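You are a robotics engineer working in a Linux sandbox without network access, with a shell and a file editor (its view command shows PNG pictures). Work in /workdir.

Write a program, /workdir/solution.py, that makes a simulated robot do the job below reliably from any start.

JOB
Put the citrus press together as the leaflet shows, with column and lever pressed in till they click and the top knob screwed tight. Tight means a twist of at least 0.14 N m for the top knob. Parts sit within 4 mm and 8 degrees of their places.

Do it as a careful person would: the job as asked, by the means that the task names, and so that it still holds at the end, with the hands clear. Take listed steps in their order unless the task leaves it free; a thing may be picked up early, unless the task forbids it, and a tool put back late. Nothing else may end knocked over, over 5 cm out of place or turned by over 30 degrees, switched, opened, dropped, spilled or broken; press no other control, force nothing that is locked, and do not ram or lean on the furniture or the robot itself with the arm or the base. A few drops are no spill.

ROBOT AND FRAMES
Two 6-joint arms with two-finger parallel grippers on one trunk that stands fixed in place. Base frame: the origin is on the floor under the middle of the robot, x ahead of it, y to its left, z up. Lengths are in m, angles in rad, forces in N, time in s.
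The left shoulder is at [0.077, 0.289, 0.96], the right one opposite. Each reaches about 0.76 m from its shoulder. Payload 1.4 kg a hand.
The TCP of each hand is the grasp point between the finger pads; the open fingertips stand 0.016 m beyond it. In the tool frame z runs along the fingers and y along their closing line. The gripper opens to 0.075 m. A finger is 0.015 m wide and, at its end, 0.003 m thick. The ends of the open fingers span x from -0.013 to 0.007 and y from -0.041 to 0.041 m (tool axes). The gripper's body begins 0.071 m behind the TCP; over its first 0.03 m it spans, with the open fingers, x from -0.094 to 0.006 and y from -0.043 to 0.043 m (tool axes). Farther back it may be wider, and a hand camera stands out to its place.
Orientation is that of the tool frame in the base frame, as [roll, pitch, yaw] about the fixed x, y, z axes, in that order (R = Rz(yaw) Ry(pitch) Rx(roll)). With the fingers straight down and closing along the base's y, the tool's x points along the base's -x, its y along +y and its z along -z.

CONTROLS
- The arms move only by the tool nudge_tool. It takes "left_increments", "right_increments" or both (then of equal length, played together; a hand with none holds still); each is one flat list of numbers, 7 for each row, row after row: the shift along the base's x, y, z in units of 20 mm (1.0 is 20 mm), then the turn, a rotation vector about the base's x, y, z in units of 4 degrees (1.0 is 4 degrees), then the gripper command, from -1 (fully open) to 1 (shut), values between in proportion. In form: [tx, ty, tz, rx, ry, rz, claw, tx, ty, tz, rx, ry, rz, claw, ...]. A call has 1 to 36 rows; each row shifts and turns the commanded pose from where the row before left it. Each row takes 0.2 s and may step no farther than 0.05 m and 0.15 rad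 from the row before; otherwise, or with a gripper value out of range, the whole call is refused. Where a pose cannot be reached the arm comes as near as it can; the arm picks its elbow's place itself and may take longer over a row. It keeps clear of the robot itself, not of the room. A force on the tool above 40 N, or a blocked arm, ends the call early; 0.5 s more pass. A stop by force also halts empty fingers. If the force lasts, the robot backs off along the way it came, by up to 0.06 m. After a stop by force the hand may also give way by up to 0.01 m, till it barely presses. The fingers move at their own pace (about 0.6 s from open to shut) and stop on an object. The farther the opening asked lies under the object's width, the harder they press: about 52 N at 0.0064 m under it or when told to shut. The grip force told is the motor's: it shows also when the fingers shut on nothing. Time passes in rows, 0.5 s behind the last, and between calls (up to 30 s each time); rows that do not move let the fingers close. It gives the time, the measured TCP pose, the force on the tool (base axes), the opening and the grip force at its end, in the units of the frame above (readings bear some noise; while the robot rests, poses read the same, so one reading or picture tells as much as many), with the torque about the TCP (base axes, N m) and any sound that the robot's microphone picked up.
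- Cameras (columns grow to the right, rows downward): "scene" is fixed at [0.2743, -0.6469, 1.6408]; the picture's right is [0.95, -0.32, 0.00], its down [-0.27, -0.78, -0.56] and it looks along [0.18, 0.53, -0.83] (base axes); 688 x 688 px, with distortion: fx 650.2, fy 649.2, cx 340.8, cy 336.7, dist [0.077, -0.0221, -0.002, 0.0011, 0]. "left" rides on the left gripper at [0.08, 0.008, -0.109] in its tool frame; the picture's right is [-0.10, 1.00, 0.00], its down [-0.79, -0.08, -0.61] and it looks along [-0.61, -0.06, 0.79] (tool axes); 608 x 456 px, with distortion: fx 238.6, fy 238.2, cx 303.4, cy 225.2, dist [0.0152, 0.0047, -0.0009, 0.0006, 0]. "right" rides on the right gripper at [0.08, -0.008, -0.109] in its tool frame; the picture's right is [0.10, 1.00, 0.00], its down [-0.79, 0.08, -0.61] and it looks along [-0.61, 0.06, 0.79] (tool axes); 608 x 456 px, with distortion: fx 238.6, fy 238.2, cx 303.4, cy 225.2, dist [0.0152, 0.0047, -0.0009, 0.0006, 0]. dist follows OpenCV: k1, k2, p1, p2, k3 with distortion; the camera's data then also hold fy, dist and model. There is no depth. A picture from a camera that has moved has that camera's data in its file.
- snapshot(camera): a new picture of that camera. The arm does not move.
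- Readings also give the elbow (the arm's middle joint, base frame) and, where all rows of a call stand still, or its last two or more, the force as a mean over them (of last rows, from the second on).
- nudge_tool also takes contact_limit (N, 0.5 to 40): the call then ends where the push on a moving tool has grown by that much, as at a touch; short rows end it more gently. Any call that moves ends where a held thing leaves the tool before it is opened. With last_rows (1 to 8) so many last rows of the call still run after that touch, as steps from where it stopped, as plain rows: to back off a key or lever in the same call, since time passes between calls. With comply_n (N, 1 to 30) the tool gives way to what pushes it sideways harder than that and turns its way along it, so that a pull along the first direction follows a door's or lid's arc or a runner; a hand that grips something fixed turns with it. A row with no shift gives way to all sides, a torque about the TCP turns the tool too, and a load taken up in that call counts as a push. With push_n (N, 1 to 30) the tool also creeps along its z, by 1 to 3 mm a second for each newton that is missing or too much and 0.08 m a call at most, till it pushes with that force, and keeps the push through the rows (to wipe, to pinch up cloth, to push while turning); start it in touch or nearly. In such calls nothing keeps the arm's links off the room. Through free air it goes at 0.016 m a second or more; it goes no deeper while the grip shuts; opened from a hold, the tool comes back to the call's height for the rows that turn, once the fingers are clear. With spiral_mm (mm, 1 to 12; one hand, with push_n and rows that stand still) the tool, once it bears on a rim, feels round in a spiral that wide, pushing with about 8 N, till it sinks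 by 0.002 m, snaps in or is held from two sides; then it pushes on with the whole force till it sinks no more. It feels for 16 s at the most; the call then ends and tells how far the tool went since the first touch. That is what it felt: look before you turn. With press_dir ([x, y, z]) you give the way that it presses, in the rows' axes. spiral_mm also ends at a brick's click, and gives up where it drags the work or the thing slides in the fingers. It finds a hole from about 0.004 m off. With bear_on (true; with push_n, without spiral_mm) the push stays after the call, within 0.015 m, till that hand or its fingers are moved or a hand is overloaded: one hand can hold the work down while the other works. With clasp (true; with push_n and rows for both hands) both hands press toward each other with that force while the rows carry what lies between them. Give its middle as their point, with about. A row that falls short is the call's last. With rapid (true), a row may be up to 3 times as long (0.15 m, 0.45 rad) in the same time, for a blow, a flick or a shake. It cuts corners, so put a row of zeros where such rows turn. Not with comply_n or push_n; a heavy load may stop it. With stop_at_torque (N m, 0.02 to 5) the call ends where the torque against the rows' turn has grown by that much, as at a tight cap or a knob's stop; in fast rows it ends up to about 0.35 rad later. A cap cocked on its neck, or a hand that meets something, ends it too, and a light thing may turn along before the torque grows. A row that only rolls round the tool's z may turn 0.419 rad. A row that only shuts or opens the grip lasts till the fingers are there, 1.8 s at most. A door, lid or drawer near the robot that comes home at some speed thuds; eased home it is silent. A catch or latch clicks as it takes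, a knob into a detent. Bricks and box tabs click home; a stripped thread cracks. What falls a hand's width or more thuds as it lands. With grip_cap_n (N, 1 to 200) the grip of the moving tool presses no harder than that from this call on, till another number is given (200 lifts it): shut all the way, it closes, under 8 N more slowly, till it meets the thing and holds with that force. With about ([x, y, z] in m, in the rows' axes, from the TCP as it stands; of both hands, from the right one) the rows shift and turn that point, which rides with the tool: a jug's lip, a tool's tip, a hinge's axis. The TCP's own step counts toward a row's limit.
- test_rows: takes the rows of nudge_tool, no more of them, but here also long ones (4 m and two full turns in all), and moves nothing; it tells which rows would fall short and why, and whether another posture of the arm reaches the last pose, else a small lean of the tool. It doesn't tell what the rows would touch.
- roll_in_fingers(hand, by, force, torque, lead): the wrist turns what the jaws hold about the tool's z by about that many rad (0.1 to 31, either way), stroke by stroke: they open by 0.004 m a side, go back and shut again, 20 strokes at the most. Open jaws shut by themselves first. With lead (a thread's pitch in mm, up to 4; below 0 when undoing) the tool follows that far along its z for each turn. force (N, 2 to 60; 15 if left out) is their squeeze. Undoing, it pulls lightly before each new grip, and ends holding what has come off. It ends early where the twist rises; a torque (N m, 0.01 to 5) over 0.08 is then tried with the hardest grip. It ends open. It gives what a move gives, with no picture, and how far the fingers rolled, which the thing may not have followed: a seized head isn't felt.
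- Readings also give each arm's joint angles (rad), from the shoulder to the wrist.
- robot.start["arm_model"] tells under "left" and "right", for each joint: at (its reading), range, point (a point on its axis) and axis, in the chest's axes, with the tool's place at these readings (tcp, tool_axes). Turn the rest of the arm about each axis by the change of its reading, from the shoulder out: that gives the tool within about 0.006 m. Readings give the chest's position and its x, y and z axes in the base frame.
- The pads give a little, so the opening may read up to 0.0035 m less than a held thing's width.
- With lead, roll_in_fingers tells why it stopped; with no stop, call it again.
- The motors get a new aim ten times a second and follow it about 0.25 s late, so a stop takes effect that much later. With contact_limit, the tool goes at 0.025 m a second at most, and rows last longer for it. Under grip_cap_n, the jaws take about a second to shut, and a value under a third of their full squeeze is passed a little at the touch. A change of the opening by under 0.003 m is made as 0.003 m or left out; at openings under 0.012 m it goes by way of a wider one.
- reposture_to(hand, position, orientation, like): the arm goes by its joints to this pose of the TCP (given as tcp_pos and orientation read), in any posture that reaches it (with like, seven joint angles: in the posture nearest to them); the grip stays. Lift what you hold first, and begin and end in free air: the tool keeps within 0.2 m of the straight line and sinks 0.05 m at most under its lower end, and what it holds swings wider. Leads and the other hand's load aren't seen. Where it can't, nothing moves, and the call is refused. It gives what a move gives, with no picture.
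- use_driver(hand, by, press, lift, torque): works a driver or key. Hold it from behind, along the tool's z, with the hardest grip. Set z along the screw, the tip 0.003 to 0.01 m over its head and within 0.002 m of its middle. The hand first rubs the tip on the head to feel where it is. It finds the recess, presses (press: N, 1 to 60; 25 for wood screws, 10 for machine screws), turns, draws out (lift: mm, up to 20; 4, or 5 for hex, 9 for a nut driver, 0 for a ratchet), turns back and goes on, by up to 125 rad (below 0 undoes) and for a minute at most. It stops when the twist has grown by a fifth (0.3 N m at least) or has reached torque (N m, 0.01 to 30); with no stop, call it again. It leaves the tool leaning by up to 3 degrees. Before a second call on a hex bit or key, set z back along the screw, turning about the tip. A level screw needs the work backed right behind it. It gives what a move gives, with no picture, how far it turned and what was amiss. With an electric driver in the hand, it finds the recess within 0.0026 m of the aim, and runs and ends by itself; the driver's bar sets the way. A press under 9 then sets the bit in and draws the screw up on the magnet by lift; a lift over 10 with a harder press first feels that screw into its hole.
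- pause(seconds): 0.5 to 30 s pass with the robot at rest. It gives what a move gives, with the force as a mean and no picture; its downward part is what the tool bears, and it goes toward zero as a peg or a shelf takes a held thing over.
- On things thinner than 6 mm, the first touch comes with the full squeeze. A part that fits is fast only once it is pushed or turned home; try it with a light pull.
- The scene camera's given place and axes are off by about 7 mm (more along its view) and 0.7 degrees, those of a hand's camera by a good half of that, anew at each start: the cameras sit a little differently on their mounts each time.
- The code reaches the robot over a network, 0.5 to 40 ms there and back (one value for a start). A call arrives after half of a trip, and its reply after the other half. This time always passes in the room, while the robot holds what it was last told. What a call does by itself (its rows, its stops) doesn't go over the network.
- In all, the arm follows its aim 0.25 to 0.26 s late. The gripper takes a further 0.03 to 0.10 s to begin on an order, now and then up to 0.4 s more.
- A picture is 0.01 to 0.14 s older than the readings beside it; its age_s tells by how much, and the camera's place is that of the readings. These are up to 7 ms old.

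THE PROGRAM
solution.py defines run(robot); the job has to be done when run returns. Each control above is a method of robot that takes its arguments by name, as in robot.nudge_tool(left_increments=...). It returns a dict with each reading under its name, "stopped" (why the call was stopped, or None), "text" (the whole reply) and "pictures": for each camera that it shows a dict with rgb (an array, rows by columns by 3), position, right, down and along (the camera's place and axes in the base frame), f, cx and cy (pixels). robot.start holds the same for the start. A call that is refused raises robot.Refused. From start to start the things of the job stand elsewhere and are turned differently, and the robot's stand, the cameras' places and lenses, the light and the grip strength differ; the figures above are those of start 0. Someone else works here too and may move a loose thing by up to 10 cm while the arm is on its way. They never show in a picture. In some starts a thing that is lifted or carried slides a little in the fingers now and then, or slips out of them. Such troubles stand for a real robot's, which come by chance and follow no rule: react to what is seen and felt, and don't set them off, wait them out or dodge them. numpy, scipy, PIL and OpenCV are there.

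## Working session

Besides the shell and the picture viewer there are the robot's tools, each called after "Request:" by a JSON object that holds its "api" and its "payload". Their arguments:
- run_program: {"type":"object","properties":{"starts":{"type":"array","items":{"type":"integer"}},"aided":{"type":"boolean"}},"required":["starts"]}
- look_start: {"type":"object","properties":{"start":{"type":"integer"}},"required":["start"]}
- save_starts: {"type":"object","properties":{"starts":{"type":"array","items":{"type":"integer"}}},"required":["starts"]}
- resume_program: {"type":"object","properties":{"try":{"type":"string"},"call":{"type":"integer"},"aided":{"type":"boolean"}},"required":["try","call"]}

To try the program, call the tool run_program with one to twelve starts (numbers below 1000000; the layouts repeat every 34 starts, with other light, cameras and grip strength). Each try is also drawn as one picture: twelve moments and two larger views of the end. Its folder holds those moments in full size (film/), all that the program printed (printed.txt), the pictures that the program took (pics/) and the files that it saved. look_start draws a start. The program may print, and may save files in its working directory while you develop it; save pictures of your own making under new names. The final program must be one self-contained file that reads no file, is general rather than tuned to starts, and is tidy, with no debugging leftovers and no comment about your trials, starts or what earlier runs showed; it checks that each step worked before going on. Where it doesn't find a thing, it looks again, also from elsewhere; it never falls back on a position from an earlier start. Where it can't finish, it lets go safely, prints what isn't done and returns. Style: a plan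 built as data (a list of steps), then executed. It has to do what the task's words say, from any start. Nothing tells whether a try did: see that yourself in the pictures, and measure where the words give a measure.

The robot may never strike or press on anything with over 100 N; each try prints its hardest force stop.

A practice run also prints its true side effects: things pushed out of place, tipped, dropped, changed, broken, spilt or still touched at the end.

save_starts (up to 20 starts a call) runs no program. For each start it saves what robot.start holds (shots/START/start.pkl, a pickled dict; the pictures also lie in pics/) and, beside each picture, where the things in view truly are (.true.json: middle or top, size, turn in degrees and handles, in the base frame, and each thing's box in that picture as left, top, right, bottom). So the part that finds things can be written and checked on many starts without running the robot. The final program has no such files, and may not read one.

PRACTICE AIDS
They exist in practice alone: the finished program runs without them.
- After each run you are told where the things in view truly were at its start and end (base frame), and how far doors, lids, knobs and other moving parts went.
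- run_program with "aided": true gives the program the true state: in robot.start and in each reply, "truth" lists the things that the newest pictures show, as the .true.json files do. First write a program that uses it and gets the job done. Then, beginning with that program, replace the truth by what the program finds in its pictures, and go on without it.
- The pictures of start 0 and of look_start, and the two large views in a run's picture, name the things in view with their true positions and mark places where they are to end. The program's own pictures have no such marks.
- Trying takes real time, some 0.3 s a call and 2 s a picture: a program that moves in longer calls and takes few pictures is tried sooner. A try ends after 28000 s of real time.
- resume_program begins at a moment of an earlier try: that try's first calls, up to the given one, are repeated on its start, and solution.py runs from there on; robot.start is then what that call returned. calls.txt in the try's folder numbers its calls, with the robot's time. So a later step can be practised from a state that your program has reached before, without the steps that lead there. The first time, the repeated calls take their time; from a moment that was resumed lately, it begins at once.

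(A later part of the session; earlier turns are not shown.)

```bash
cd /workdir; ls; wc -l src/*.py dev/*.py; cat dev/hook.py; cat dev/aid.py; cat dev/e8.py; cat dev/build.py; cat dev/lg
```

```text
dev
pics
runs
shots
solution.py
src
start0
v
   213 src/a_geom.py
   246 src/b_view.py
    23 src/c_hand.py
   141 src/d_arm.py
   131 src/e_parts.py
   139 src/f_belief.py
   120 src/g_room.py
   205 src/g_ways.py
   234 src/h_rig.py
   116 src/j_hands.py
   238 src/k_fitter.py
    20 dev/aid.py
    30 dev/boxcal.py
     8 dev/build.py
    55 dev/cadm.py
    59 dev/cfit.py
    10 dev/crops.py
    30 dev/e1.py
    28 dev/e2.py
    21 dev/e3.py
     6 dev/e4.py
    32 dev/e5.py
    37 dev/e6.py
    19 dev/e7.py
    13 dev/e8.py
    27 dev/e9.py
    46 dev/efit.py
     7 dev/fr.py
    32 dev/gfit.py
    91 dev/hook.py
    25 dev/kin.py
    40 dev/lib.py
    12 dev/mont.py
    29 dev/sfit.py
     9 dev/show.py
    19 dev/stats.py
    14 dev/t1.py
    11 dev/t2.py
    11 dev/t3.py
    14 dev/t4.py
    16 dev/t5.py
    27 dev/t6.py
     5 dev/t7.py
    15 dev/t8.py
    17 dev/t9.py
    79 dev/x0.py
  2720 total


# ======================= DEV HOOKS
import pickle, os, time, hashlib
np.set_printoptions(precision=1,suppress=True,linewidth=200)
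_NAME={'press base':'base','ring arm':'ring arm','press head':'head','square spacer':'spacer','rubber buffer':'buffer','juice cup':'cup','juice funnel':'funnel','strainer cone':'strainer','top knob':'knob','return spring':'spring','square column':'column','press lever':'lever','press leaflet':'leaflet'}
_CEN={'base':(0,-55,22.5),'ring arm':(0,-51,13.5),'head':(7,-47.5,22.5),'column':(0,0,108),'lever':(0,0,71),'leaflet':(0,0,132.5)}
def _truepose(t):
    n=_NAME[t['name']]; c=np.array(_CEN.get(n,(0,0,t['size'][2]*500)))*MM; R=rot_z(t['yaw']*DEG)
    if n=='column': R=R@rot_y(-np.pi/2)
    if n=='lever': R=R@rot_x(-np.pi/2)
    ctr=np.array(t['centre'])
    if n not in('column','lever') and abs(t['foot_top_z'][0]-0.74)<0.0006: ctr[2]=0.74+c[2]
    return shift(*ctr)@R@shift(*-c)
_LOG=open('log.txt','w'); _T0=time.time(); _RIG=[]; _TRUTH={}; _N=[0]
def log(*a): print('%6.1f'%(_RIG[0].reply['t'] if _RIG else 0),*a,file=_LOG,flush=True)
def tw(A,B): t=twist_between(A,B); return np.r_[t[:3]*1e3,t[3:]/DEG]
try:
    for _n,_g in pickle.load(open(_GRASPS,'rb')).items(): PARTS[_n].__dict__['grasps']=_g
except Exception as e: print('no grasp cache',e)
class _Robot:
    def __init__(s,r): s.r=r; s.start=r.start; s.Refused=r.Refused; s.keep(r.start)
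    def keep(s,r):
        for t in r.get('truth') or []:
            if t['name'] in _NAME: _TRUTH[_NAME[t['name']]]=t
    def __getattr__(s,k):
        def f(**a):
            r=getattr(s.r,k)(**a); s.keep(r); _N[0]+=1
            odd={k:v for k,v in r.items() if v and not any(x in k for x in('tcp_pos','orientation','wrist_force','moment','opening','grasp_force','joint','elbow','chest','mean force','pictures','truth')) and k not in('t','text','stops so far') and not k.startswith('stopped in')}
            if odd and k!='snapshot': log('  REPLY',_N[0],odd)
            return r
        return f
_init=Rig.__init__
def _i(s,robot): _init(s,_Robot(robot)); _RIG[:]=[s]
Rig.__init__=_i
_study=Rig.study; os.makedirs('o',exist_ok=True)
def _s(s,view,first=()):
    import copy
    pickle.dump((view.camera,view.rgb.astype(np.uint8),view.focal,view.middle,view.lens,view.told,s.belief.__dict__|{'arms':{h:a.__dict__ for h,a in s.belief.arms.items()}},{h:s.opening(h) for h in HANDS},dict(_TRUTH)),open(f'o/{_N[0]:04d}_{view.camera}.pkl','wb'))
    F=_study(s,view,first); view.pose=s.belief.pose(view.camera+' camera')
    im=cv2.resize(view.rgb[...,::-1].astype(np.uint8),None,fx=2,fy=2,interpolation=cv2.INTER_CUBIC)
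    for n,f in F.items():
        if len(f.trace) and n in s.belief.local:
            for p in view.project(carry(s.belief.pose(n),f.trace.points)): cv2.circle(im,tuple(np.round(((p+0.5)*2-0.5)*4).astype(int)),2,(0,255,0) if f.good else (0,0,255),-1,cv2.LINE_AA,2)
    cv2.imwrite(f'o/{_N[0]:04d}_{view.camera}.jpg',im[:560] if view.camera!='scene' else im,[1,88])
    log(' look',_N[0],view.camera,' '.join(f"{n[:3]}{'' if f.good else '!'}:{f.support:.2f}/{f.surprise:.1f}" for n,f in F.items() if f.seen))
    return F
Rig.study=_s
def truth(*names):
    r=_RIG[0]; r.robot.snapshot(camera='scene')
    for n in names: t=_TRUTH[n]; log('  TRUTH',n,t['centre'],t['yaw'],t['tilt'],t['foot_top_z'],{k:v for k,v in t.items() if k not in('name','centre','yaw','tilt','foot_top_z','size')})

def checkpoint(tag,**more):
    r=_RIG[0]; r.note(r.robot.pause(seconds=0.5))
    d={k:v for k,v in r.__dict__.items() if k not in('robot','reply','belief')}
    b=r.belief.__dict__|{'arms':{h:a.__dict__ for h,a in r.belief.arms.items()}}
    pickle.dump((d,b,_N[0],dict(_TRUTH),more),open(f'cp_{_N[0]}.pkl','wb')); log('CHECKPOINT',tag,_N[0])
def restore(robot,path):
    d,b,_N[0],t,more=pickle.load(open(path,'rb')); _TRUTH.update(t)
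    r=Rig.__new__(Rig); r.__dict__.update(d); r.robot=_Robot(robot); r.belief=B=Belief(); arms=b.pop('arms'); B.__dict__.update(b)
    for h in HANDS: B.arms[h].__dict__.update(arms[h])
    r.note(robot.start); r.__dict__.setdefault('wanted',{h:r.joints(h) for h in HANDS}); r.__dict__.setdefault('adrift',{h:False for h in HANDS}); r.__dict__.setdefault('clicks',0); _RIG[:]=[r]; return r,more
def wrench(rig,h):
    r=rig.reply; return np.r_[r[h+'_wrist_force'],r[h+'_moment']]
def _tr(s,step,level):
    h=s.hands.held.hand if s.hands.held else None; o=s.off_seat(step)
    log('  z',round(level*1e3),'off',np.r_[o[:3]*1e3,o[3:]/DEG],'F',wrench(s.rig,h)[:3] if h else '','push %.0f'%(9.81*(s.belief.arms[h].mass-s.belief.arms[h].load)) if h else '')
Fitter.trace=_tr
def _wrap(cls,name,fmt):
    f=getattr(cls,name)
    def g(s,*a,**k):
        t=time.process_time(); n=_N[0]; r=f(s,*a,**k); m=fmt(s,r,*a)
        if m is not None: log(name,m,'cpu %.1f calls %d'%(time.process_time()-t,_N[0]-n))
        return r
    setattr(cls,name,g)
def _azt(T):
    out=np.cross(T[:3,1],UP); return round(np.arctan2(out[1],out[0])/DEG),round(np.arctan2(T[:3,2]@unit(out),-T[2,2])/DEG)
_wrap(Ways,'best',lambda s,r:r and f'{s.part.name} {r.hand} cost {r.cost:.1f} final {r.final} w {r.width*1e3:.0f} at {r.grasp[:3,3]*1e3} pick {_azt(s.lies@r.variant@r.grasp)} place {_azt(r.goal@r.grasp)} {r.goal[:2,3]*1e3}')
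_wrap(Hands,'take',lambda s,r,name,leg,*a:f'{name} opening {s.rig.opening(leg.hand)*1e3:.1f} inhand {tw(leg.grasp,inv(s.belief.local[name]@leg.variant))} F {wrench(s.rig,leg.hand)[:3]} dz {tw(s.rig.reading(leg.hand),s.rig.aim[leg.hand])[2]:.1f}')
_wrap(Rig,'settle',lambda s,r,h,goal,*a:f'{r} {tw(goal,s.tool(h))} bias {s.bias[h]*1e3}')
_wrap(Hands,'watch',lambda s,r,h,target,w:f'{r} {(s.belief.pose(h+" camera")[:3,3]-target)*1e3}')
_MOV=open('moves.txt','w'); _play=Rig.play
def _p(s,hand,aims,**o):
    n=_N[0]; r=_play(s,hand,aims,**o); q=backward(hand,aims[-1])
    with np.printoptions(precision=3): a=str(s.joints(hand))
    print(n+1,_N[0],hand[0],len(aims),a,'dq',(q-s.joints(hand))*1e3,'F',wrench(s,hand),'op %.1f'%(s.opening(hand)*1e3),(r or '')[:60],file=_MOV,flush=True); return r
Rig.play=_p
_wrap(Fitter,'bear_down',lambda s,r,h,goal,st:f'clicked {s.clicked()} most {st/s.rig.strain(h,s.rig.joints(h)):.0f} off {tw(goal,s.rig.tool(h))}')
_ws=widest_sweep
def widest_sweep(*a):
    t=time.process_time(); r=_ws(*a); log('sweep',r and (r.hand,_azt(r.grasp),r.grasp[:3,3]*1e3,round(r.first/DEG),round(r.last/DEG)),'cpu %.1f'%(time.process_time()-t)); return r
def aided_start(robot):
    rig=Rig(robot); B=rig.belief; rng=np.random.default_rng(0)
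    for n,t in _TRUTH.items():
        if n=='leaflet': continue
        B.put(n,nudged(_truepose(t),np.r_[rng.normal(size=2)*0.002,0,0,0,rng.normal()*DEG]),spread_of((5,5,1 if n=='lever' else 0.15),(2,2,3) if n=='lever' else (0.1,0.1,3 if n!='spring' else 90)))
    for c in ('scene',*HANDS):
        v=View(c,robot.start['pictures'][c]); rig.mask(v)
        if c=='scene': rig.study(v)
    centre=carry(B.pose('base'),PARTS['base'].mesh.centre)
    for h in HANDS:
        seen=[]; home=rig.joints(h)
        for k in range(2):
            q,rays,aside=rig.viewpoints(h,centre,(0.28,0.34))
            low=B.arms[h].tool(q)[:,2,3]<0.86
            score=-9*low-0.3*aside+(np.min([np.linalg.norm(q-s,axis=1) for s in seen],0) if seen else -np.linalg.norm(q-home,axis=1))-3*np.maximum(0.6-unit(rays)[:,2],0)
            rig.travel(h,q[score.argmax()]); seen.append(rig.joints(h)); rig.look(h)
            log(h,rig.joints(h),tw(rig.reading(h),rig.tool(h)),np.sqrt(np.diag(B.between(h,'base')[1]))*[1e3,1e3,1e3,57,57,57])
        rig.travel(h,PARKED[h])
    log({n:tw(_truepose(_TRUTH[n]),B.pose(n))[[0,1,2,5]] for n in B.parts()})
    return rig
def run(robot):
    if robot.start['t']>1:
        f=open('/workdir/dev/cp').read().split(); rig,more=restore(robot,f'/workdir/runs/{f[0]}/cp_{f[1]}.pkl'); B=rig.belief; area=more['area']; done=more.get('done',2)
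    else:
        rig=aided_start(robot); B=rig.belief; done=0
        area=cv2.convexHull(np.vstack([carry(B.pose(n),PARTS[n].hull)[:,:2] for n in B.parts()]).astype(np.float32))[:,0]
    F=Fitter(rig,area)
    for k,step in list(enumerate(PLAN))[done:]:
        log('=====',step.part); F.mount(step)
        if step.part=='column' and not F.clicked(): F.press_home(step)
        if step.finish=='screw': F.screw(step)
        truth(step.part); checkpoint(step.part,area=area,done=k+1)
    for h in HANDS: F.hands.park(h)
# usage: build.py [dev files...]  -> solution.py
import sys,glob,hashlib,os,subprocess
src=''.join(open(f).read() for f in sorted(glob.glob('/workdir/src/*.py')))
if len(sys.argv)>1:
    key=open('/workdir/dev/gkey').read().strip(); f=f'/workdir/dev/gr_{key}.pkl'
    if not os.path.exists(f): subprocess.run(['python','-c','import sys;sys.path.insert(0,"/workdir/dev");from lib import *;cached()'])
    src+=f'\n_GRASPS={f!r}\n'+''.join(open('/workdir/dev/'+f+'.py').read() for f in sys.argv[1:])
open('/workdir/solution.py','w').write(src); compile(src,'s','exec'); print(len(src.splitlines()),'lines')
#!/bin/bash
# lg run [from-pattern] [n]: log without the long look lines
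sed -n "/${2:-.}/,\$p" /workdir/runs/$1*/log.txt | sed -E 's/  +/ /g; s/cpu [0-9.]+ //' | awk '/ look /{print substr($0,1,'${W:-0}'); next} {print substr($0,1,170)}' | grep -v '^$' | head -${3:-90}
```

```bash
cd /workdir; cat src/a_geom.py src/b_view.py
```

```text
import itertools
from dataclasses import dataclass
from functools import cached_property, lru_cache

import cv2
import numpy as np
from scipy import ndimage
from scipy.spatial.transform import Rotation

MM = 1e-3
DEG = np.pi / 180
UP = np.array([0.0, 0.0, 1.0])
HANDS = ("left", "right")
TABLE_TOP = 0.74


# ---------------------------------------------------------------- poses

def spin(vector):
    return cv2.Rodrigues(np.asarray(vector, float))[0]


def turn_of(matrix):
    return Rotation.from_matrix(matrix).as_rotvec()


def pose(place=(0, 0, 0), axes=None):
    out = np.eye(4)
    out[:3, 3] = place
    if axes is not None:
        out[:3, :3] = axes
    return out


def rot_x(angle):
    return pose(axes=spin((angle, 0, 0)))


def rot_y(angle):
    return pose(axes=spin((0, angle, 0)))


def rot_z(angle):
    return pose(axes=spin((0, 0, angle)))


def shift(x=0.0, y=0.0, z=0.0):
    return pose((x, y, z))


def inv(T):
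    return pose(-T[:3, :3].T @ T[:3, 3], T[:3, :3].T)


def carry(T, points):
    return np.asarray(points) @ T[:3, :3].T + T[:3, 3]


def nudged(T, twist):
    """T shifted by twist[:3] and turned about its own origin by twist[3:], both in the outer axes."""
    return pose(T[:3, 3] + twist[:3], spin(twist[3:]) @ T[:3, :3])


def twist_between(A, B):
    return np.r_[B[:3, 3] - A[:3, 3], turn_of(B[:3, :3] @ A[:3, :3].T)]


def gap(A, B):
    twist = twist_between(A, B)
    return np.linalg.norm(twist[:3]), np.linalg.norm(twist[3:])


def heading(T):
    return np.arctan2(T[1, 0], T[0, 0])


def wrap(angle):
    return (angle + np.pi) % (2 * np.pi) - np.pi


def skew(v):
    return np.array([[0, -v[2], v[1]], [v[2], 0, -v[0]], [-v[1], v[0], 0]])


def unit(v):
    return v / (np.linalg.norm(v, axis=-1, keepdims=True) + 1e-15)


# ---------------------------------------------------------------- meshes (built in mm)

def oblong(half_x, half_y, radius, z, x=0.0, y=0.0, facets=3):
    quarter = np.linspace(0, np.pi / 2, facets + 1)
    ring = [(x + sx * (half_x - radius) + radius * np.cos(a), y + sy * (half_y - radius) + radius * np.sin(a), z)
            for k, (sx, sy) in enumerate(((1, 1), (-1, 1), (-1, -1), (1, -1))) for a in quarter + k * np.pi / 2]
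    return np.array(ring)


def lathe(profile, x=0.0, y=0.0, facets=36):
    a = np.arange(facets) * 2 * np.pi / facets
    return [np.c_[x + r * np.cos(a), y + r * np.sin(a), np.full(facets, float(z))] for r, z in profile]


def wire(radius, gauge, turns, low, high):
    around, run = np.arange(8) * np.pi / 4, np.linspace(0, 1, int(20 * turns) + 1)
    out = radius + gauge * np.cos(around)
    return [np.c_[out * np.cos(a), out * np.sin(a), z - gauge * np.sin(around)]
            for a, z in zip(run * turns * 2 * np.pi, low + run * (high - low))]


def bevelled(half_x, half_y, radius, low, high, bevel, x=0.0, y=0.0, facets=3, foot=None):
    """The rings of a block's outer wall, from the bottom up, with rounded upper and lower edges."""
    foot = bevel if foot is None else foot
    a = np.array([0, 0.5, 1]) * np.pi / 2
    steps = [(foot * (1 - np.sin(t)), low + foot * (1 - np.cos(t))) for t in a] if foot else [(0, low)]
    steps += [(bevel * (1 - np.cos(t)), high - bevel * (1 - np.sin(t))) for t in a]
    return [oblong(half_x - d, half_y - d, max(radius - d, 0.3), z, x, y, facets) for d, z in steps]


def capped(rings):
    return [0 * rings[0] + rings[0].mean(0)] + rings + [0 * rings[-1] + rings[-1].mean(0)]


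def sleeve(half, bore, radius, low, high, bevel, foot=None):
    hole = [oblong(bore, bore, 0, z) for z in (high, low)]
    return hole[1:] + bevelled(half, half, radius, low, high, bevel, foot=foot) + hole


class Mesh:
    """Closed surfaces, each lofted through a list of rings. The coarser their grain, the longer a stretch makes an edge;
    a fold shows as a line where its cosine is under `fold`."""

    def __init__(self, *lofts, grain=1, fold=0.62):
        self.grain, points, faces = grain, [], []
        for rings in lofts:
            n, first = len(rings[0]), sum(map(len, points))
            k = np.arange(n)
            for i in range(len(rings) - 1):
                a, b = first + i * n + k, first + i * n + (k + 1) % n
                faces += [np.c_[a, b, b + n], np.c_[a, b + n, a + n]]
            points += list(rings)
        self.points = np.vstack(points) * MM
        _, index, back = np.unique(np.round(self.points, 7) + 0.0, axis=0, return_index=True, return_inverse=True)
        faces = index[back.ravel()][np.vstack(faces)]
        corners = self.points[faces]
        normals = np.cross(corners[:, 1] - corners[:, 0], corners[:, 2] - corners[:, 0])
        area = np.linalg.norm(normals, axis=1)
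        keep = area > 1e-11
        self.faces, self.normals, self.area = faces[keep], unit(normals[keep]), area[keep] / 2
        sides = np.sort(self.faces[:, [0, 1, 1, 2, 2, 0]].reshape(-1, 2), axis=1)
        order = np.lexsort(sides.T)
        twin = np.flatnonzero((sides[order][1:] == sides[order][:-1]).all(1))
        beside = np.c_[order[twin], order[twin + 1]] // 3
        bend = (self.normals[beside[:, 0]] * self.normals[beside[:, 1]]).sum(1)
        bent = bend < 0.99995
        self.edges, self.beside, self.crease = sides[order[twin]][bent], beside[bent], bend[bent] < fold
        self.low, self.high = self.points.min(0), self.points.max(0)
        self.centre = (self.low + self.high) / 2
        self.radius = np.linalg.norm(self.points - self.centre, axis=1).max()

    def facing(self, eye):
        return ((eye - self.points[self.faces[:, 0]]) * self.normals).sum(1) > 0

    def contour(self, eye):
        """The edges that draw a line as seen from the eye: outlines and sharp creases."""
        front = self.facing(eye)[self.beside]
        return self.edges[(front[:, 0] != front[:, 1]) | (front[:, 0] & self.crease)]

    def hides(self, eye, points, slack=0.6 * MM):
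        """Which of the points lie behind this mesh as seen from the eye."""
        rays = points - eye
        length = np.linalg.norm(rays, axis=1)
        rays = rays / length[:, None]
        near = np.linalg.norm(np.cross(rays, self.centre - eye), axis=1) < self.radius
        hidden = np.zeros(len(points), bool)
        front = self.facing(eye)
        if near.any() and front.any():
            corners = self.points[self.faces[front]] - eye
            inside = np.ones((near.sum(), front.sum()), bool)
            for i in range(3):
                inside &= rays[near] @ unit(np.cross(corners[:, i], corners[:, (i + 1) % 3])).T < -1e-7
            ray, face = np.nonzero(inside)
            ray, normals = np.flatnonzero(near)[ray], self.normals[front][face]
            reach = (corners[face, 0] * normals).sum(1) / (rays[ray] * normals).sum(1)
            hidden[ray[(reach > 0) & (reach < length[ray] - slack)]] = True
        return hidden


class Solid:
    """The distance from a body given by lofts of level rings, looked up in a grid."""

    def __init__(self, lofts, cell=1.0, margin=16.0):
        corners = np.vstack([ring for rings in lofts for ring in rings])
        low, high = corners.min(0) - margin, corners.max(0) + margin
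        filled = np.zeros(np.ceil((high - low) / cell).astype(int) + 1, bool)
        for level in range(filled.shape[2]):
            z = low[2] + level * cell + 0.013
            for rings in lofts:
                layer = np.zeros(filled.shape[:2], np.uint8)
                for a, b in zip(rings, rings[1:]):
                    if (a[0, 2] < z) != (b[0, 2] < z):
                        cut = a + (b - a) * (z - a[0, 2]) / (b[0, 2] - a[0, 2])
                        outline = np.round(((cut - low)[:, 1::-1] * 3 / cell + 1) * 16).astype(np.int32)
                        fine = np.zeros(3 * np.array(layer.shape), np.uint8)
                        layer ^= cv2.fillPoly(fine, [outline], 1, shift=4)[1::3, 1::3]
                filled[..., level] |= layer > 0
        cells = ndimage.distance_transform_edt(~filled) - 0.5
        self.grid, self.low, self.cell = (cells * cell * MM).astype(np.float32), low * MM, cell * MM

    def distance(self, points):
        cells = (points - self.low) / self.cell
        inside = np.clip(cells, 0, np.array(self.grid.shape) - 1)
        i, j, k = np.moveaxis((inside + 0.5).astype(int), -1, 0)
        return self.grid[i, j, k] + 0.8 * self.cell * np.linalg.norm(cells - inside, axis=-1)


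# ---------------------------------------------------------------- pictures

class View:
    """One picture with its lens, and the edge maps drawn from it."""

    def __init__(self, camera, picture):
        self.camera = camera
        self.rgb = np.asarray(picture["rgb"], np.float32)
        self.height, self.width = self.rgb.shape[:2]
        self.focal = np.array([picture["f"], picture.get("fy", picture["f"])])
        self.middle = np.array([picture["cx"], picture["cy"]])
        self.lens = np.asarray(picture.get("dist", np.zeros(5)), float)
        u, _, vt = np.linalg.svd(np.array([picture[k] for k in ("right", "down", "along")]).T)
        self.told = pose(picture["position"], u @ vt)
        self.pose = self.told
        self.blocked = np.full((self.height, self.width), 9.0, np.float32)
        r, g, b = np.moveaxis(np.log(self.rgb + 22), 2, 0)
        chroma = cv2.GaussianBlur(np.dstack([2.2 * (r - g), 1.2 * (g - b)]), (0, 0), 0.8)
        self.tones = np.dstack([cv2.GaussianBlur(0.4 * r + 0.45 * g + 0.15 * b, (0, 0), 0.55), chroma])
        self.light = cv2.GaussianBlur(((self.rgb + 14) / 269) ** 2.4, (0, 0), 0.55)
        self.maps = {}

    def pixels(self, local):
        depth = np.maximum(local[..., 2], 0.01)
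        x, y = local[..., 0] / depth, local[..., 1] / depth
        k1, k2, p1, p2, k3 = self.lens
        r2 = np.minimum(x * x + y * y, 2.8 if self.camera != "scene" else 1.0)
        gain = 1 + r2 * (k1 + r2 * (k2 + r2 * k3))
        bent = np.stack([x * gain + 2 * p1 * x * y + p2 * (r2 + 2 * x * x),
                         y * gain + p1 * (r2 + 2 * y * y) + 2 * p2 * x * y], -1)
        return bent * self.focal + self.middle

    def project(self, points):
        return self.pixels(carry(inv(self.pose), points))

    def depth(self, points):
        return (points - self.pose[:3, 3]) @ self.pose[:3, 2]

    def cells(self, pixels):
        return np.moveaxis(np.round(np.clip(pixels, 0, [self.width - 1, self.height - 1])).astype(int), -1, 0)

    def shows(self, points, border=3):
        pixels, depth = self.project(points), self.depth(points)
        u, v = self.cells(pixels)
        inside = ((pixels >= border) & (pixels < [self.width - border, self.height - border])).all(-1)
        return inside & (depth > 0.02) & (depth < self.blocked[v, u])

    def block(self, pieces, balls):
        """Note how far one sees at each pixel before the robot's own meshes and balls are in the way."""
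        patches = []
        for mesh, T in pieces:
            corners = carry(T, mesh.points)[mesh.faces]
            depth = self.depth(corners)
            ahead = depth.max(1) > 0.012
            patches += zip(depth[ahead].min(1), self.project(corners[ahead]))
        around = np.arange(12) * np.pi / 6
        for centre, radius in zip(*balls):
            ray = unit(centre - self.pose[:3, 3])
            side = unit(np.cross(ray, self.pose[:3, 1] + 0.01))
            if self.depth(centre) > radius:
                rim = centre + 1.1 * radius * (np.outer(np.cos(around), side) + np.outer(np.sin(around), np.cross(ray, side)))
                patches.append((self.depth(centre) - radius, self.project(rim)))
        self.blocked[:] = 9.0
        for depth, outline in sorted(patches, key=lambda patch: -patch[0]):
            cv2.fillConvexPoly(self.blocked, np.round(np.clip(outline, -3000, 3000)).astype(np.int32), float(depth))
        self.blocked = cv2.erode(self.blocked, cv2.getStructuringElement(cv2.MORPH_ELLIPSE, (7, 7)))

    def edge_maps(self, spread):
        """How clearly an edge runs past each pixel, for eight directions of its normal."""
        if 0 not in self.maps:
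            gx, gy = (cv2.Sobel(self.tones, cv2.CV_32F, *d) / 8 for d in ((1, 0), (0, 1)))
            xx, xy, yy = (cv2.GaussianBlur((a * b).sum(2), (0, 0), 0.6) for a, b in ((gx, gx), (gx, gy), (gy, gy)))
            size = np.sqrt((xx - yy) ** 2 + 4 * xy * xy) + 1e-9
            clear = size / (size + 0.035 ** 2) * size / (xx + yy + 1e-9)
            self.maps[0] = np.stack([
                clear * np.maximum(((xx - yy) * np.cos(a) + 2 * xy * np.sin(a)) / size, 0) ** 2
                for a in np.arange(8) * np.pi / 4]).astype(np.float32)
        if spread not in self.maps:
            disc = cv2.getStructuringElement(cv2.MORPH_ELLIPSE, (2 * spread + 1,) * 2)
            self.maps[spread] = np.stack([cv2.GaussianBlur(cv2.dilate(m, disc), (0, 0), 0.7 * spread)
                                          for m in self.maps[0]])
        return self.maps[spread]

    def trace(self, mesh, T, covers=(), spacing=3.0):
        """Points along the lines that the mesh at pose T draws in this picture, as a Trace."""
        eye = carry(inv(T), self.pose[:3, 3])
        edges = mesh.contour(eye)
        ends = self.project(carry(T, mesh.points[edges]))
        length = np.minimum(np.linalg.norm(ends[:, 1] - ends[:, 0], axis=1), 900) + 1e-9
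        total = np.cumsum(length)
        run = np.arange(spacing / 2, total[-1] if len(total) else 0, spacing)
        which = np.searchsorted(total, run)
        part = 1 - (total[which] - run) / length[which]
        edges = edges[which]
        a, b = mesh.points[edges[:, 0]], mesh.points[edges[:, 1]]
        trace = Trace(points=a + (b - a) * part[:, None], along=unit(b - a), edges=edges, part=part)
        world = carry(T, trace.points)
        keep = self.shows(world)
        for cover, at in [(mesh, T), *covers]:
            if keep.any():
                back = inv(at)
                keep[keep] = ~cover.hides(carry(back, self.pose[:3, 3]), carry(back, world[keep]))
        return trace.only(keep)

    def place(self, trace, T):
        """A trace's pixels and edge normals, and how the pixels move with a twist of the mesh about T's origin."""
        world = carry(T, trace.points)
        local = carry(inv(self.pose), world)
        pixels = self.pixels(local)
        slope = np.stack([(self.pixels(local + d) - pixels) / 1e-5 for d in self.pose[:3, :3] * 1e-5], -1)
        along = unit(np.einsum("nij,nj->ni", slope, trace.along @ T[:3, :3].T))
        return pixels, along[:, ::-1] * [1, -1], np.dstack([slope, np.cross((world - T[:3, 3])[:, None], slope)])

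    def strength(self, pixels, normals, spread):
        """How clearly an edge with the given normal runs within the spread of each pixel."""
        bins = np.round(np.arctan2(normals[..., 1], normals[..., 0]) * 8 / np.pi).astype(int) % 8
        u, v = self.cells(pixels)
        return self.edge_maps(spread)[bins, v, u]

    def crossings(self, pixels, normals, reach, width=1):
        """The edges met along each normal, in a band of some width: their offsets in pixels and their clearness (four each)."""
        steps = np.arange(-reach - 2.5, reach + 2.6, 0.5)
        line = pixels[:, None] + steps[:, None] * normals[:, None]
        along = (normals[:, ::-1] * [1, -1])[:, None]
        band, light = (np.array([cv2.remap(layer, (line + 1.2 * k * along).astype(np.float32), None, cv2.INTER_CUBIC,
                                           borderMode=cv2.BORDER_REPLICATE) for k in range(-width, width + 1)])
                       for layer in (self.tones, self.light))
        mean, light = band.mean(0)[:, 3:-3], light.mean(0)
        rise = np.linalg.norm(mean[:, 2:] - mean[:, :-2], axis=2)
        slant = np.linalg.norm(band[-width:].mean(0) - band[:width].mean(0), axis=2)[:, 5:-5] / (1.2 * width + 1.2)
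        mid = rise[:, 1:-1]
        clear = mid ** 2 / (mid ** 2 + 0.04 ** 2) * np.exp(-3 * (slant / (mid + 1e-6)) ** 2) * np.minimum(mid / 0.25, 1) ** 0.3
        clear *= (mid > rise[:, :-2]) & (mid >= rise[:, 2:]) & (mid > 0.015)
        best = np.argsort(-clear, axis=1)[:, :4]
        clear = np.take_along_axis(clear, best, 1)
        return np.where(clear > 0, steps[0] + 0.5 * steepest(light, best + 5), 0), clear


def steepest(light, near):
    """Where profiles of linear light are steepest near the given samples. A lens blurs in linear light, so edges lie there."""
    rows, window = np.arange(len(light))[:, None, None], near[..., None] + np.arange(-4, 5)
    slope = light[rows, window + 1] - light[rows, window - 1]
    slope = (slope * (slope[:, :, 4] / (light[rows[..., 0], near] + 0.01) ** 2)[:, :, None]).sum(-1)
    left, mid, right = slope[..., :-2], slope[..., 1:-1], slope[..., 2:]
    peak = (mid >= left) & (mid >= right)
    places = np.arange(-3, 4) + np.where(peak, 0.5 * (left - right) / np.minimum(left - 2 * mid + right, -1e-12), 9)
    place = np.take_along_axis(places, abs(places).argmin(-1)[..., None], -1)[..., 0]
    return near + np.where(peak.any(-1), place, np.sign(right - left)[..., 3])


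class Trace:
    def __init__(self, **columns):
        self.__dict__.update(columns)

    def __len__(self):
        return len(self.points)

    def only(self, keep):
        return Trace(**{name: column[keep] for name, column in self.__dict__.items()})


def matched(offsets, clear, width):
    """For each point the likeliest offset and its weight, for a model that is right to within the width."""
    vote = clear * np.exp(-0.5 * (offsets / width) ** 2)
    best = vote.argmax(1)[:, None]
    return np.take_along_axis(offsets, best, 1)[:, 0], vote.max(1) / (vote.sum(1) + 0.12)


def lever_arm(offset):
    """Turns a twist about one point into the same twist about a point at this offset from it."""
    return np.block([[np.eye(3), -skew(offset)], [np.zeros((3, 3)), np.eye(3)]])


def spread_of(shifts, turns):
    return np.diag(np.r_[np.broadcast_to(shifts, 3) * MM, np.broadcast_to(turns, 3) * DEG] ** 2)


class Fit:
    """The twist that lays a mesh's lines onto a picture's edges, given where the mesh is expected and how surely."""

    def __init__(self, view, mesh, T, doubt, covers=()):
        self.view, self.mesh, self.expected, self.doubt, self.covers = view, mesh, T, doubt, covers
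        self.twist, self.left, self.support, self.surprise, self.seen = np.zeros(6), doubt, 0.0, 0.0, 0
        self.prior = np.linalg.inv(doubt)
        self.trace = view.trace(mesh, T, covers)
        if len(self.trace) < 12:
            return
        self.seen = len(self.trace)
        pixels, normals, motion = view.place(self.trace, T)
        across = np.einsum("ni,nij->nj", normals, motion)
        blur = np.sqrt(np.percentile(np.einsum("ni,ij,nj->n", across, doubt, across), 85))
        starts = self.guesses(pixels, normals, motion, blur) if blur > 1.3 else [self.twist]
        tries = [self.refined(twist, self.trace, (2.0, 1.2, 0.8)) for twist in starts]
        twist = max(tries, key=lambda one: one[2] - self.penalty(one[0]))[0]
        self.trace = view.trace(mesh, nudged(T, twist), covers, 2.5)
        self.seen = len(self.trace)
        if self.seen >= 12:
            self.twist, self.left, self.support = self.refined(twist, self.trace, (1.2, 0.9, 0.8, 0.8))
            self.surprise = np.sqrt(self.twist @ self.prior @ self.twist)

    @property
    def pose(self):
        return nudged(self.expected, self.twist)

    def penalty(self, twists):
        return 0.006 * np.einsum("...i,ij,...j->...", twists, self.prior, twists)

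    def guesses(self, pixels, normals, motion, blur):
        """A few twists to start from, found by drawing ever closer round the best of many."""
        chance = np.random.default_rng(0)
        some = slice(None, None, 1 + len(pixels) // 150)
        root = np.linalg.cholesky(self.doubt)
        kept, scale = np.zeros((1, 6)), 1.5
        while True:
            count = 4000 if blur * scale > 12 else 900
            twists = np.vstack([kept, kept[chance.integers(len(kept), size=count)] + scale * chance.normal(size=(count, 6)) @ root.T])
            moved = pixels[some] + np.einsum("nij,kj->kni", motion[some], twists)
            spread = int(np.clip(blur * scale / 3.5, 1, 6))
            order = np.argsort(self.penalty(twists) - self.view.strength(moved, normals[some], spread).mean(1))[:250]
            chosen = [order[0]]
            for k in order:
                apart = np.sqrt((((moved[chosen] - moved[k]) * normals[some]).sum(2) ** 2).mean(1))
                if apart.min() > 0.9 * spread and len(chosen) < 8:
                    chosen.append(k)
            kept, scale = twists[chosen], scale / 2.6
            if blur * scale < 1.2:
                return [np.zeros(6), *kept[:4]]

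    def refined(self, twist, trace, widths):
        centre = carry(self.expected, trace.points.mean(0))
        away = centre - self.view.pose[:3, 3]
        floor = spread_of(0.1 + 0.4 * np.linalg.norm(away), 0.15)
        floor[:3, :3] += np.outer(away, away) * 0.004 ** 2
        back = lever_arm(self.expected[:3, 3] - centre)
        for width in widths:
            pixels, normals, motion = self.view.place(trace, nudged(self.expected, twist))
            offsets, clear = self.view.crossings(pixels, normals, int(2 * width + 1.5), self.mesh.grain)
            miss, weight = matched(offsets, clear, width)
            rows = np.einsum("ni,nij->nj", normals, motion)
            weighted = rows.T * weight / (1.5 * max(width, 1) ** 2)
            soften = np.linalg.inv(np.eye(6) + weighted @ rows @ back @ floor @ back.T)
            left = np.linalg.inv(self.prior + soften @ weighted @ rows)
            twist = left @ soften @ weighted @ (miss + rows @ twist)
        return twist, (left + left.T) / 2, (clear * np.exp(-0.5 * (offsets / 0.9) ** 2)).max(1).mean()
```

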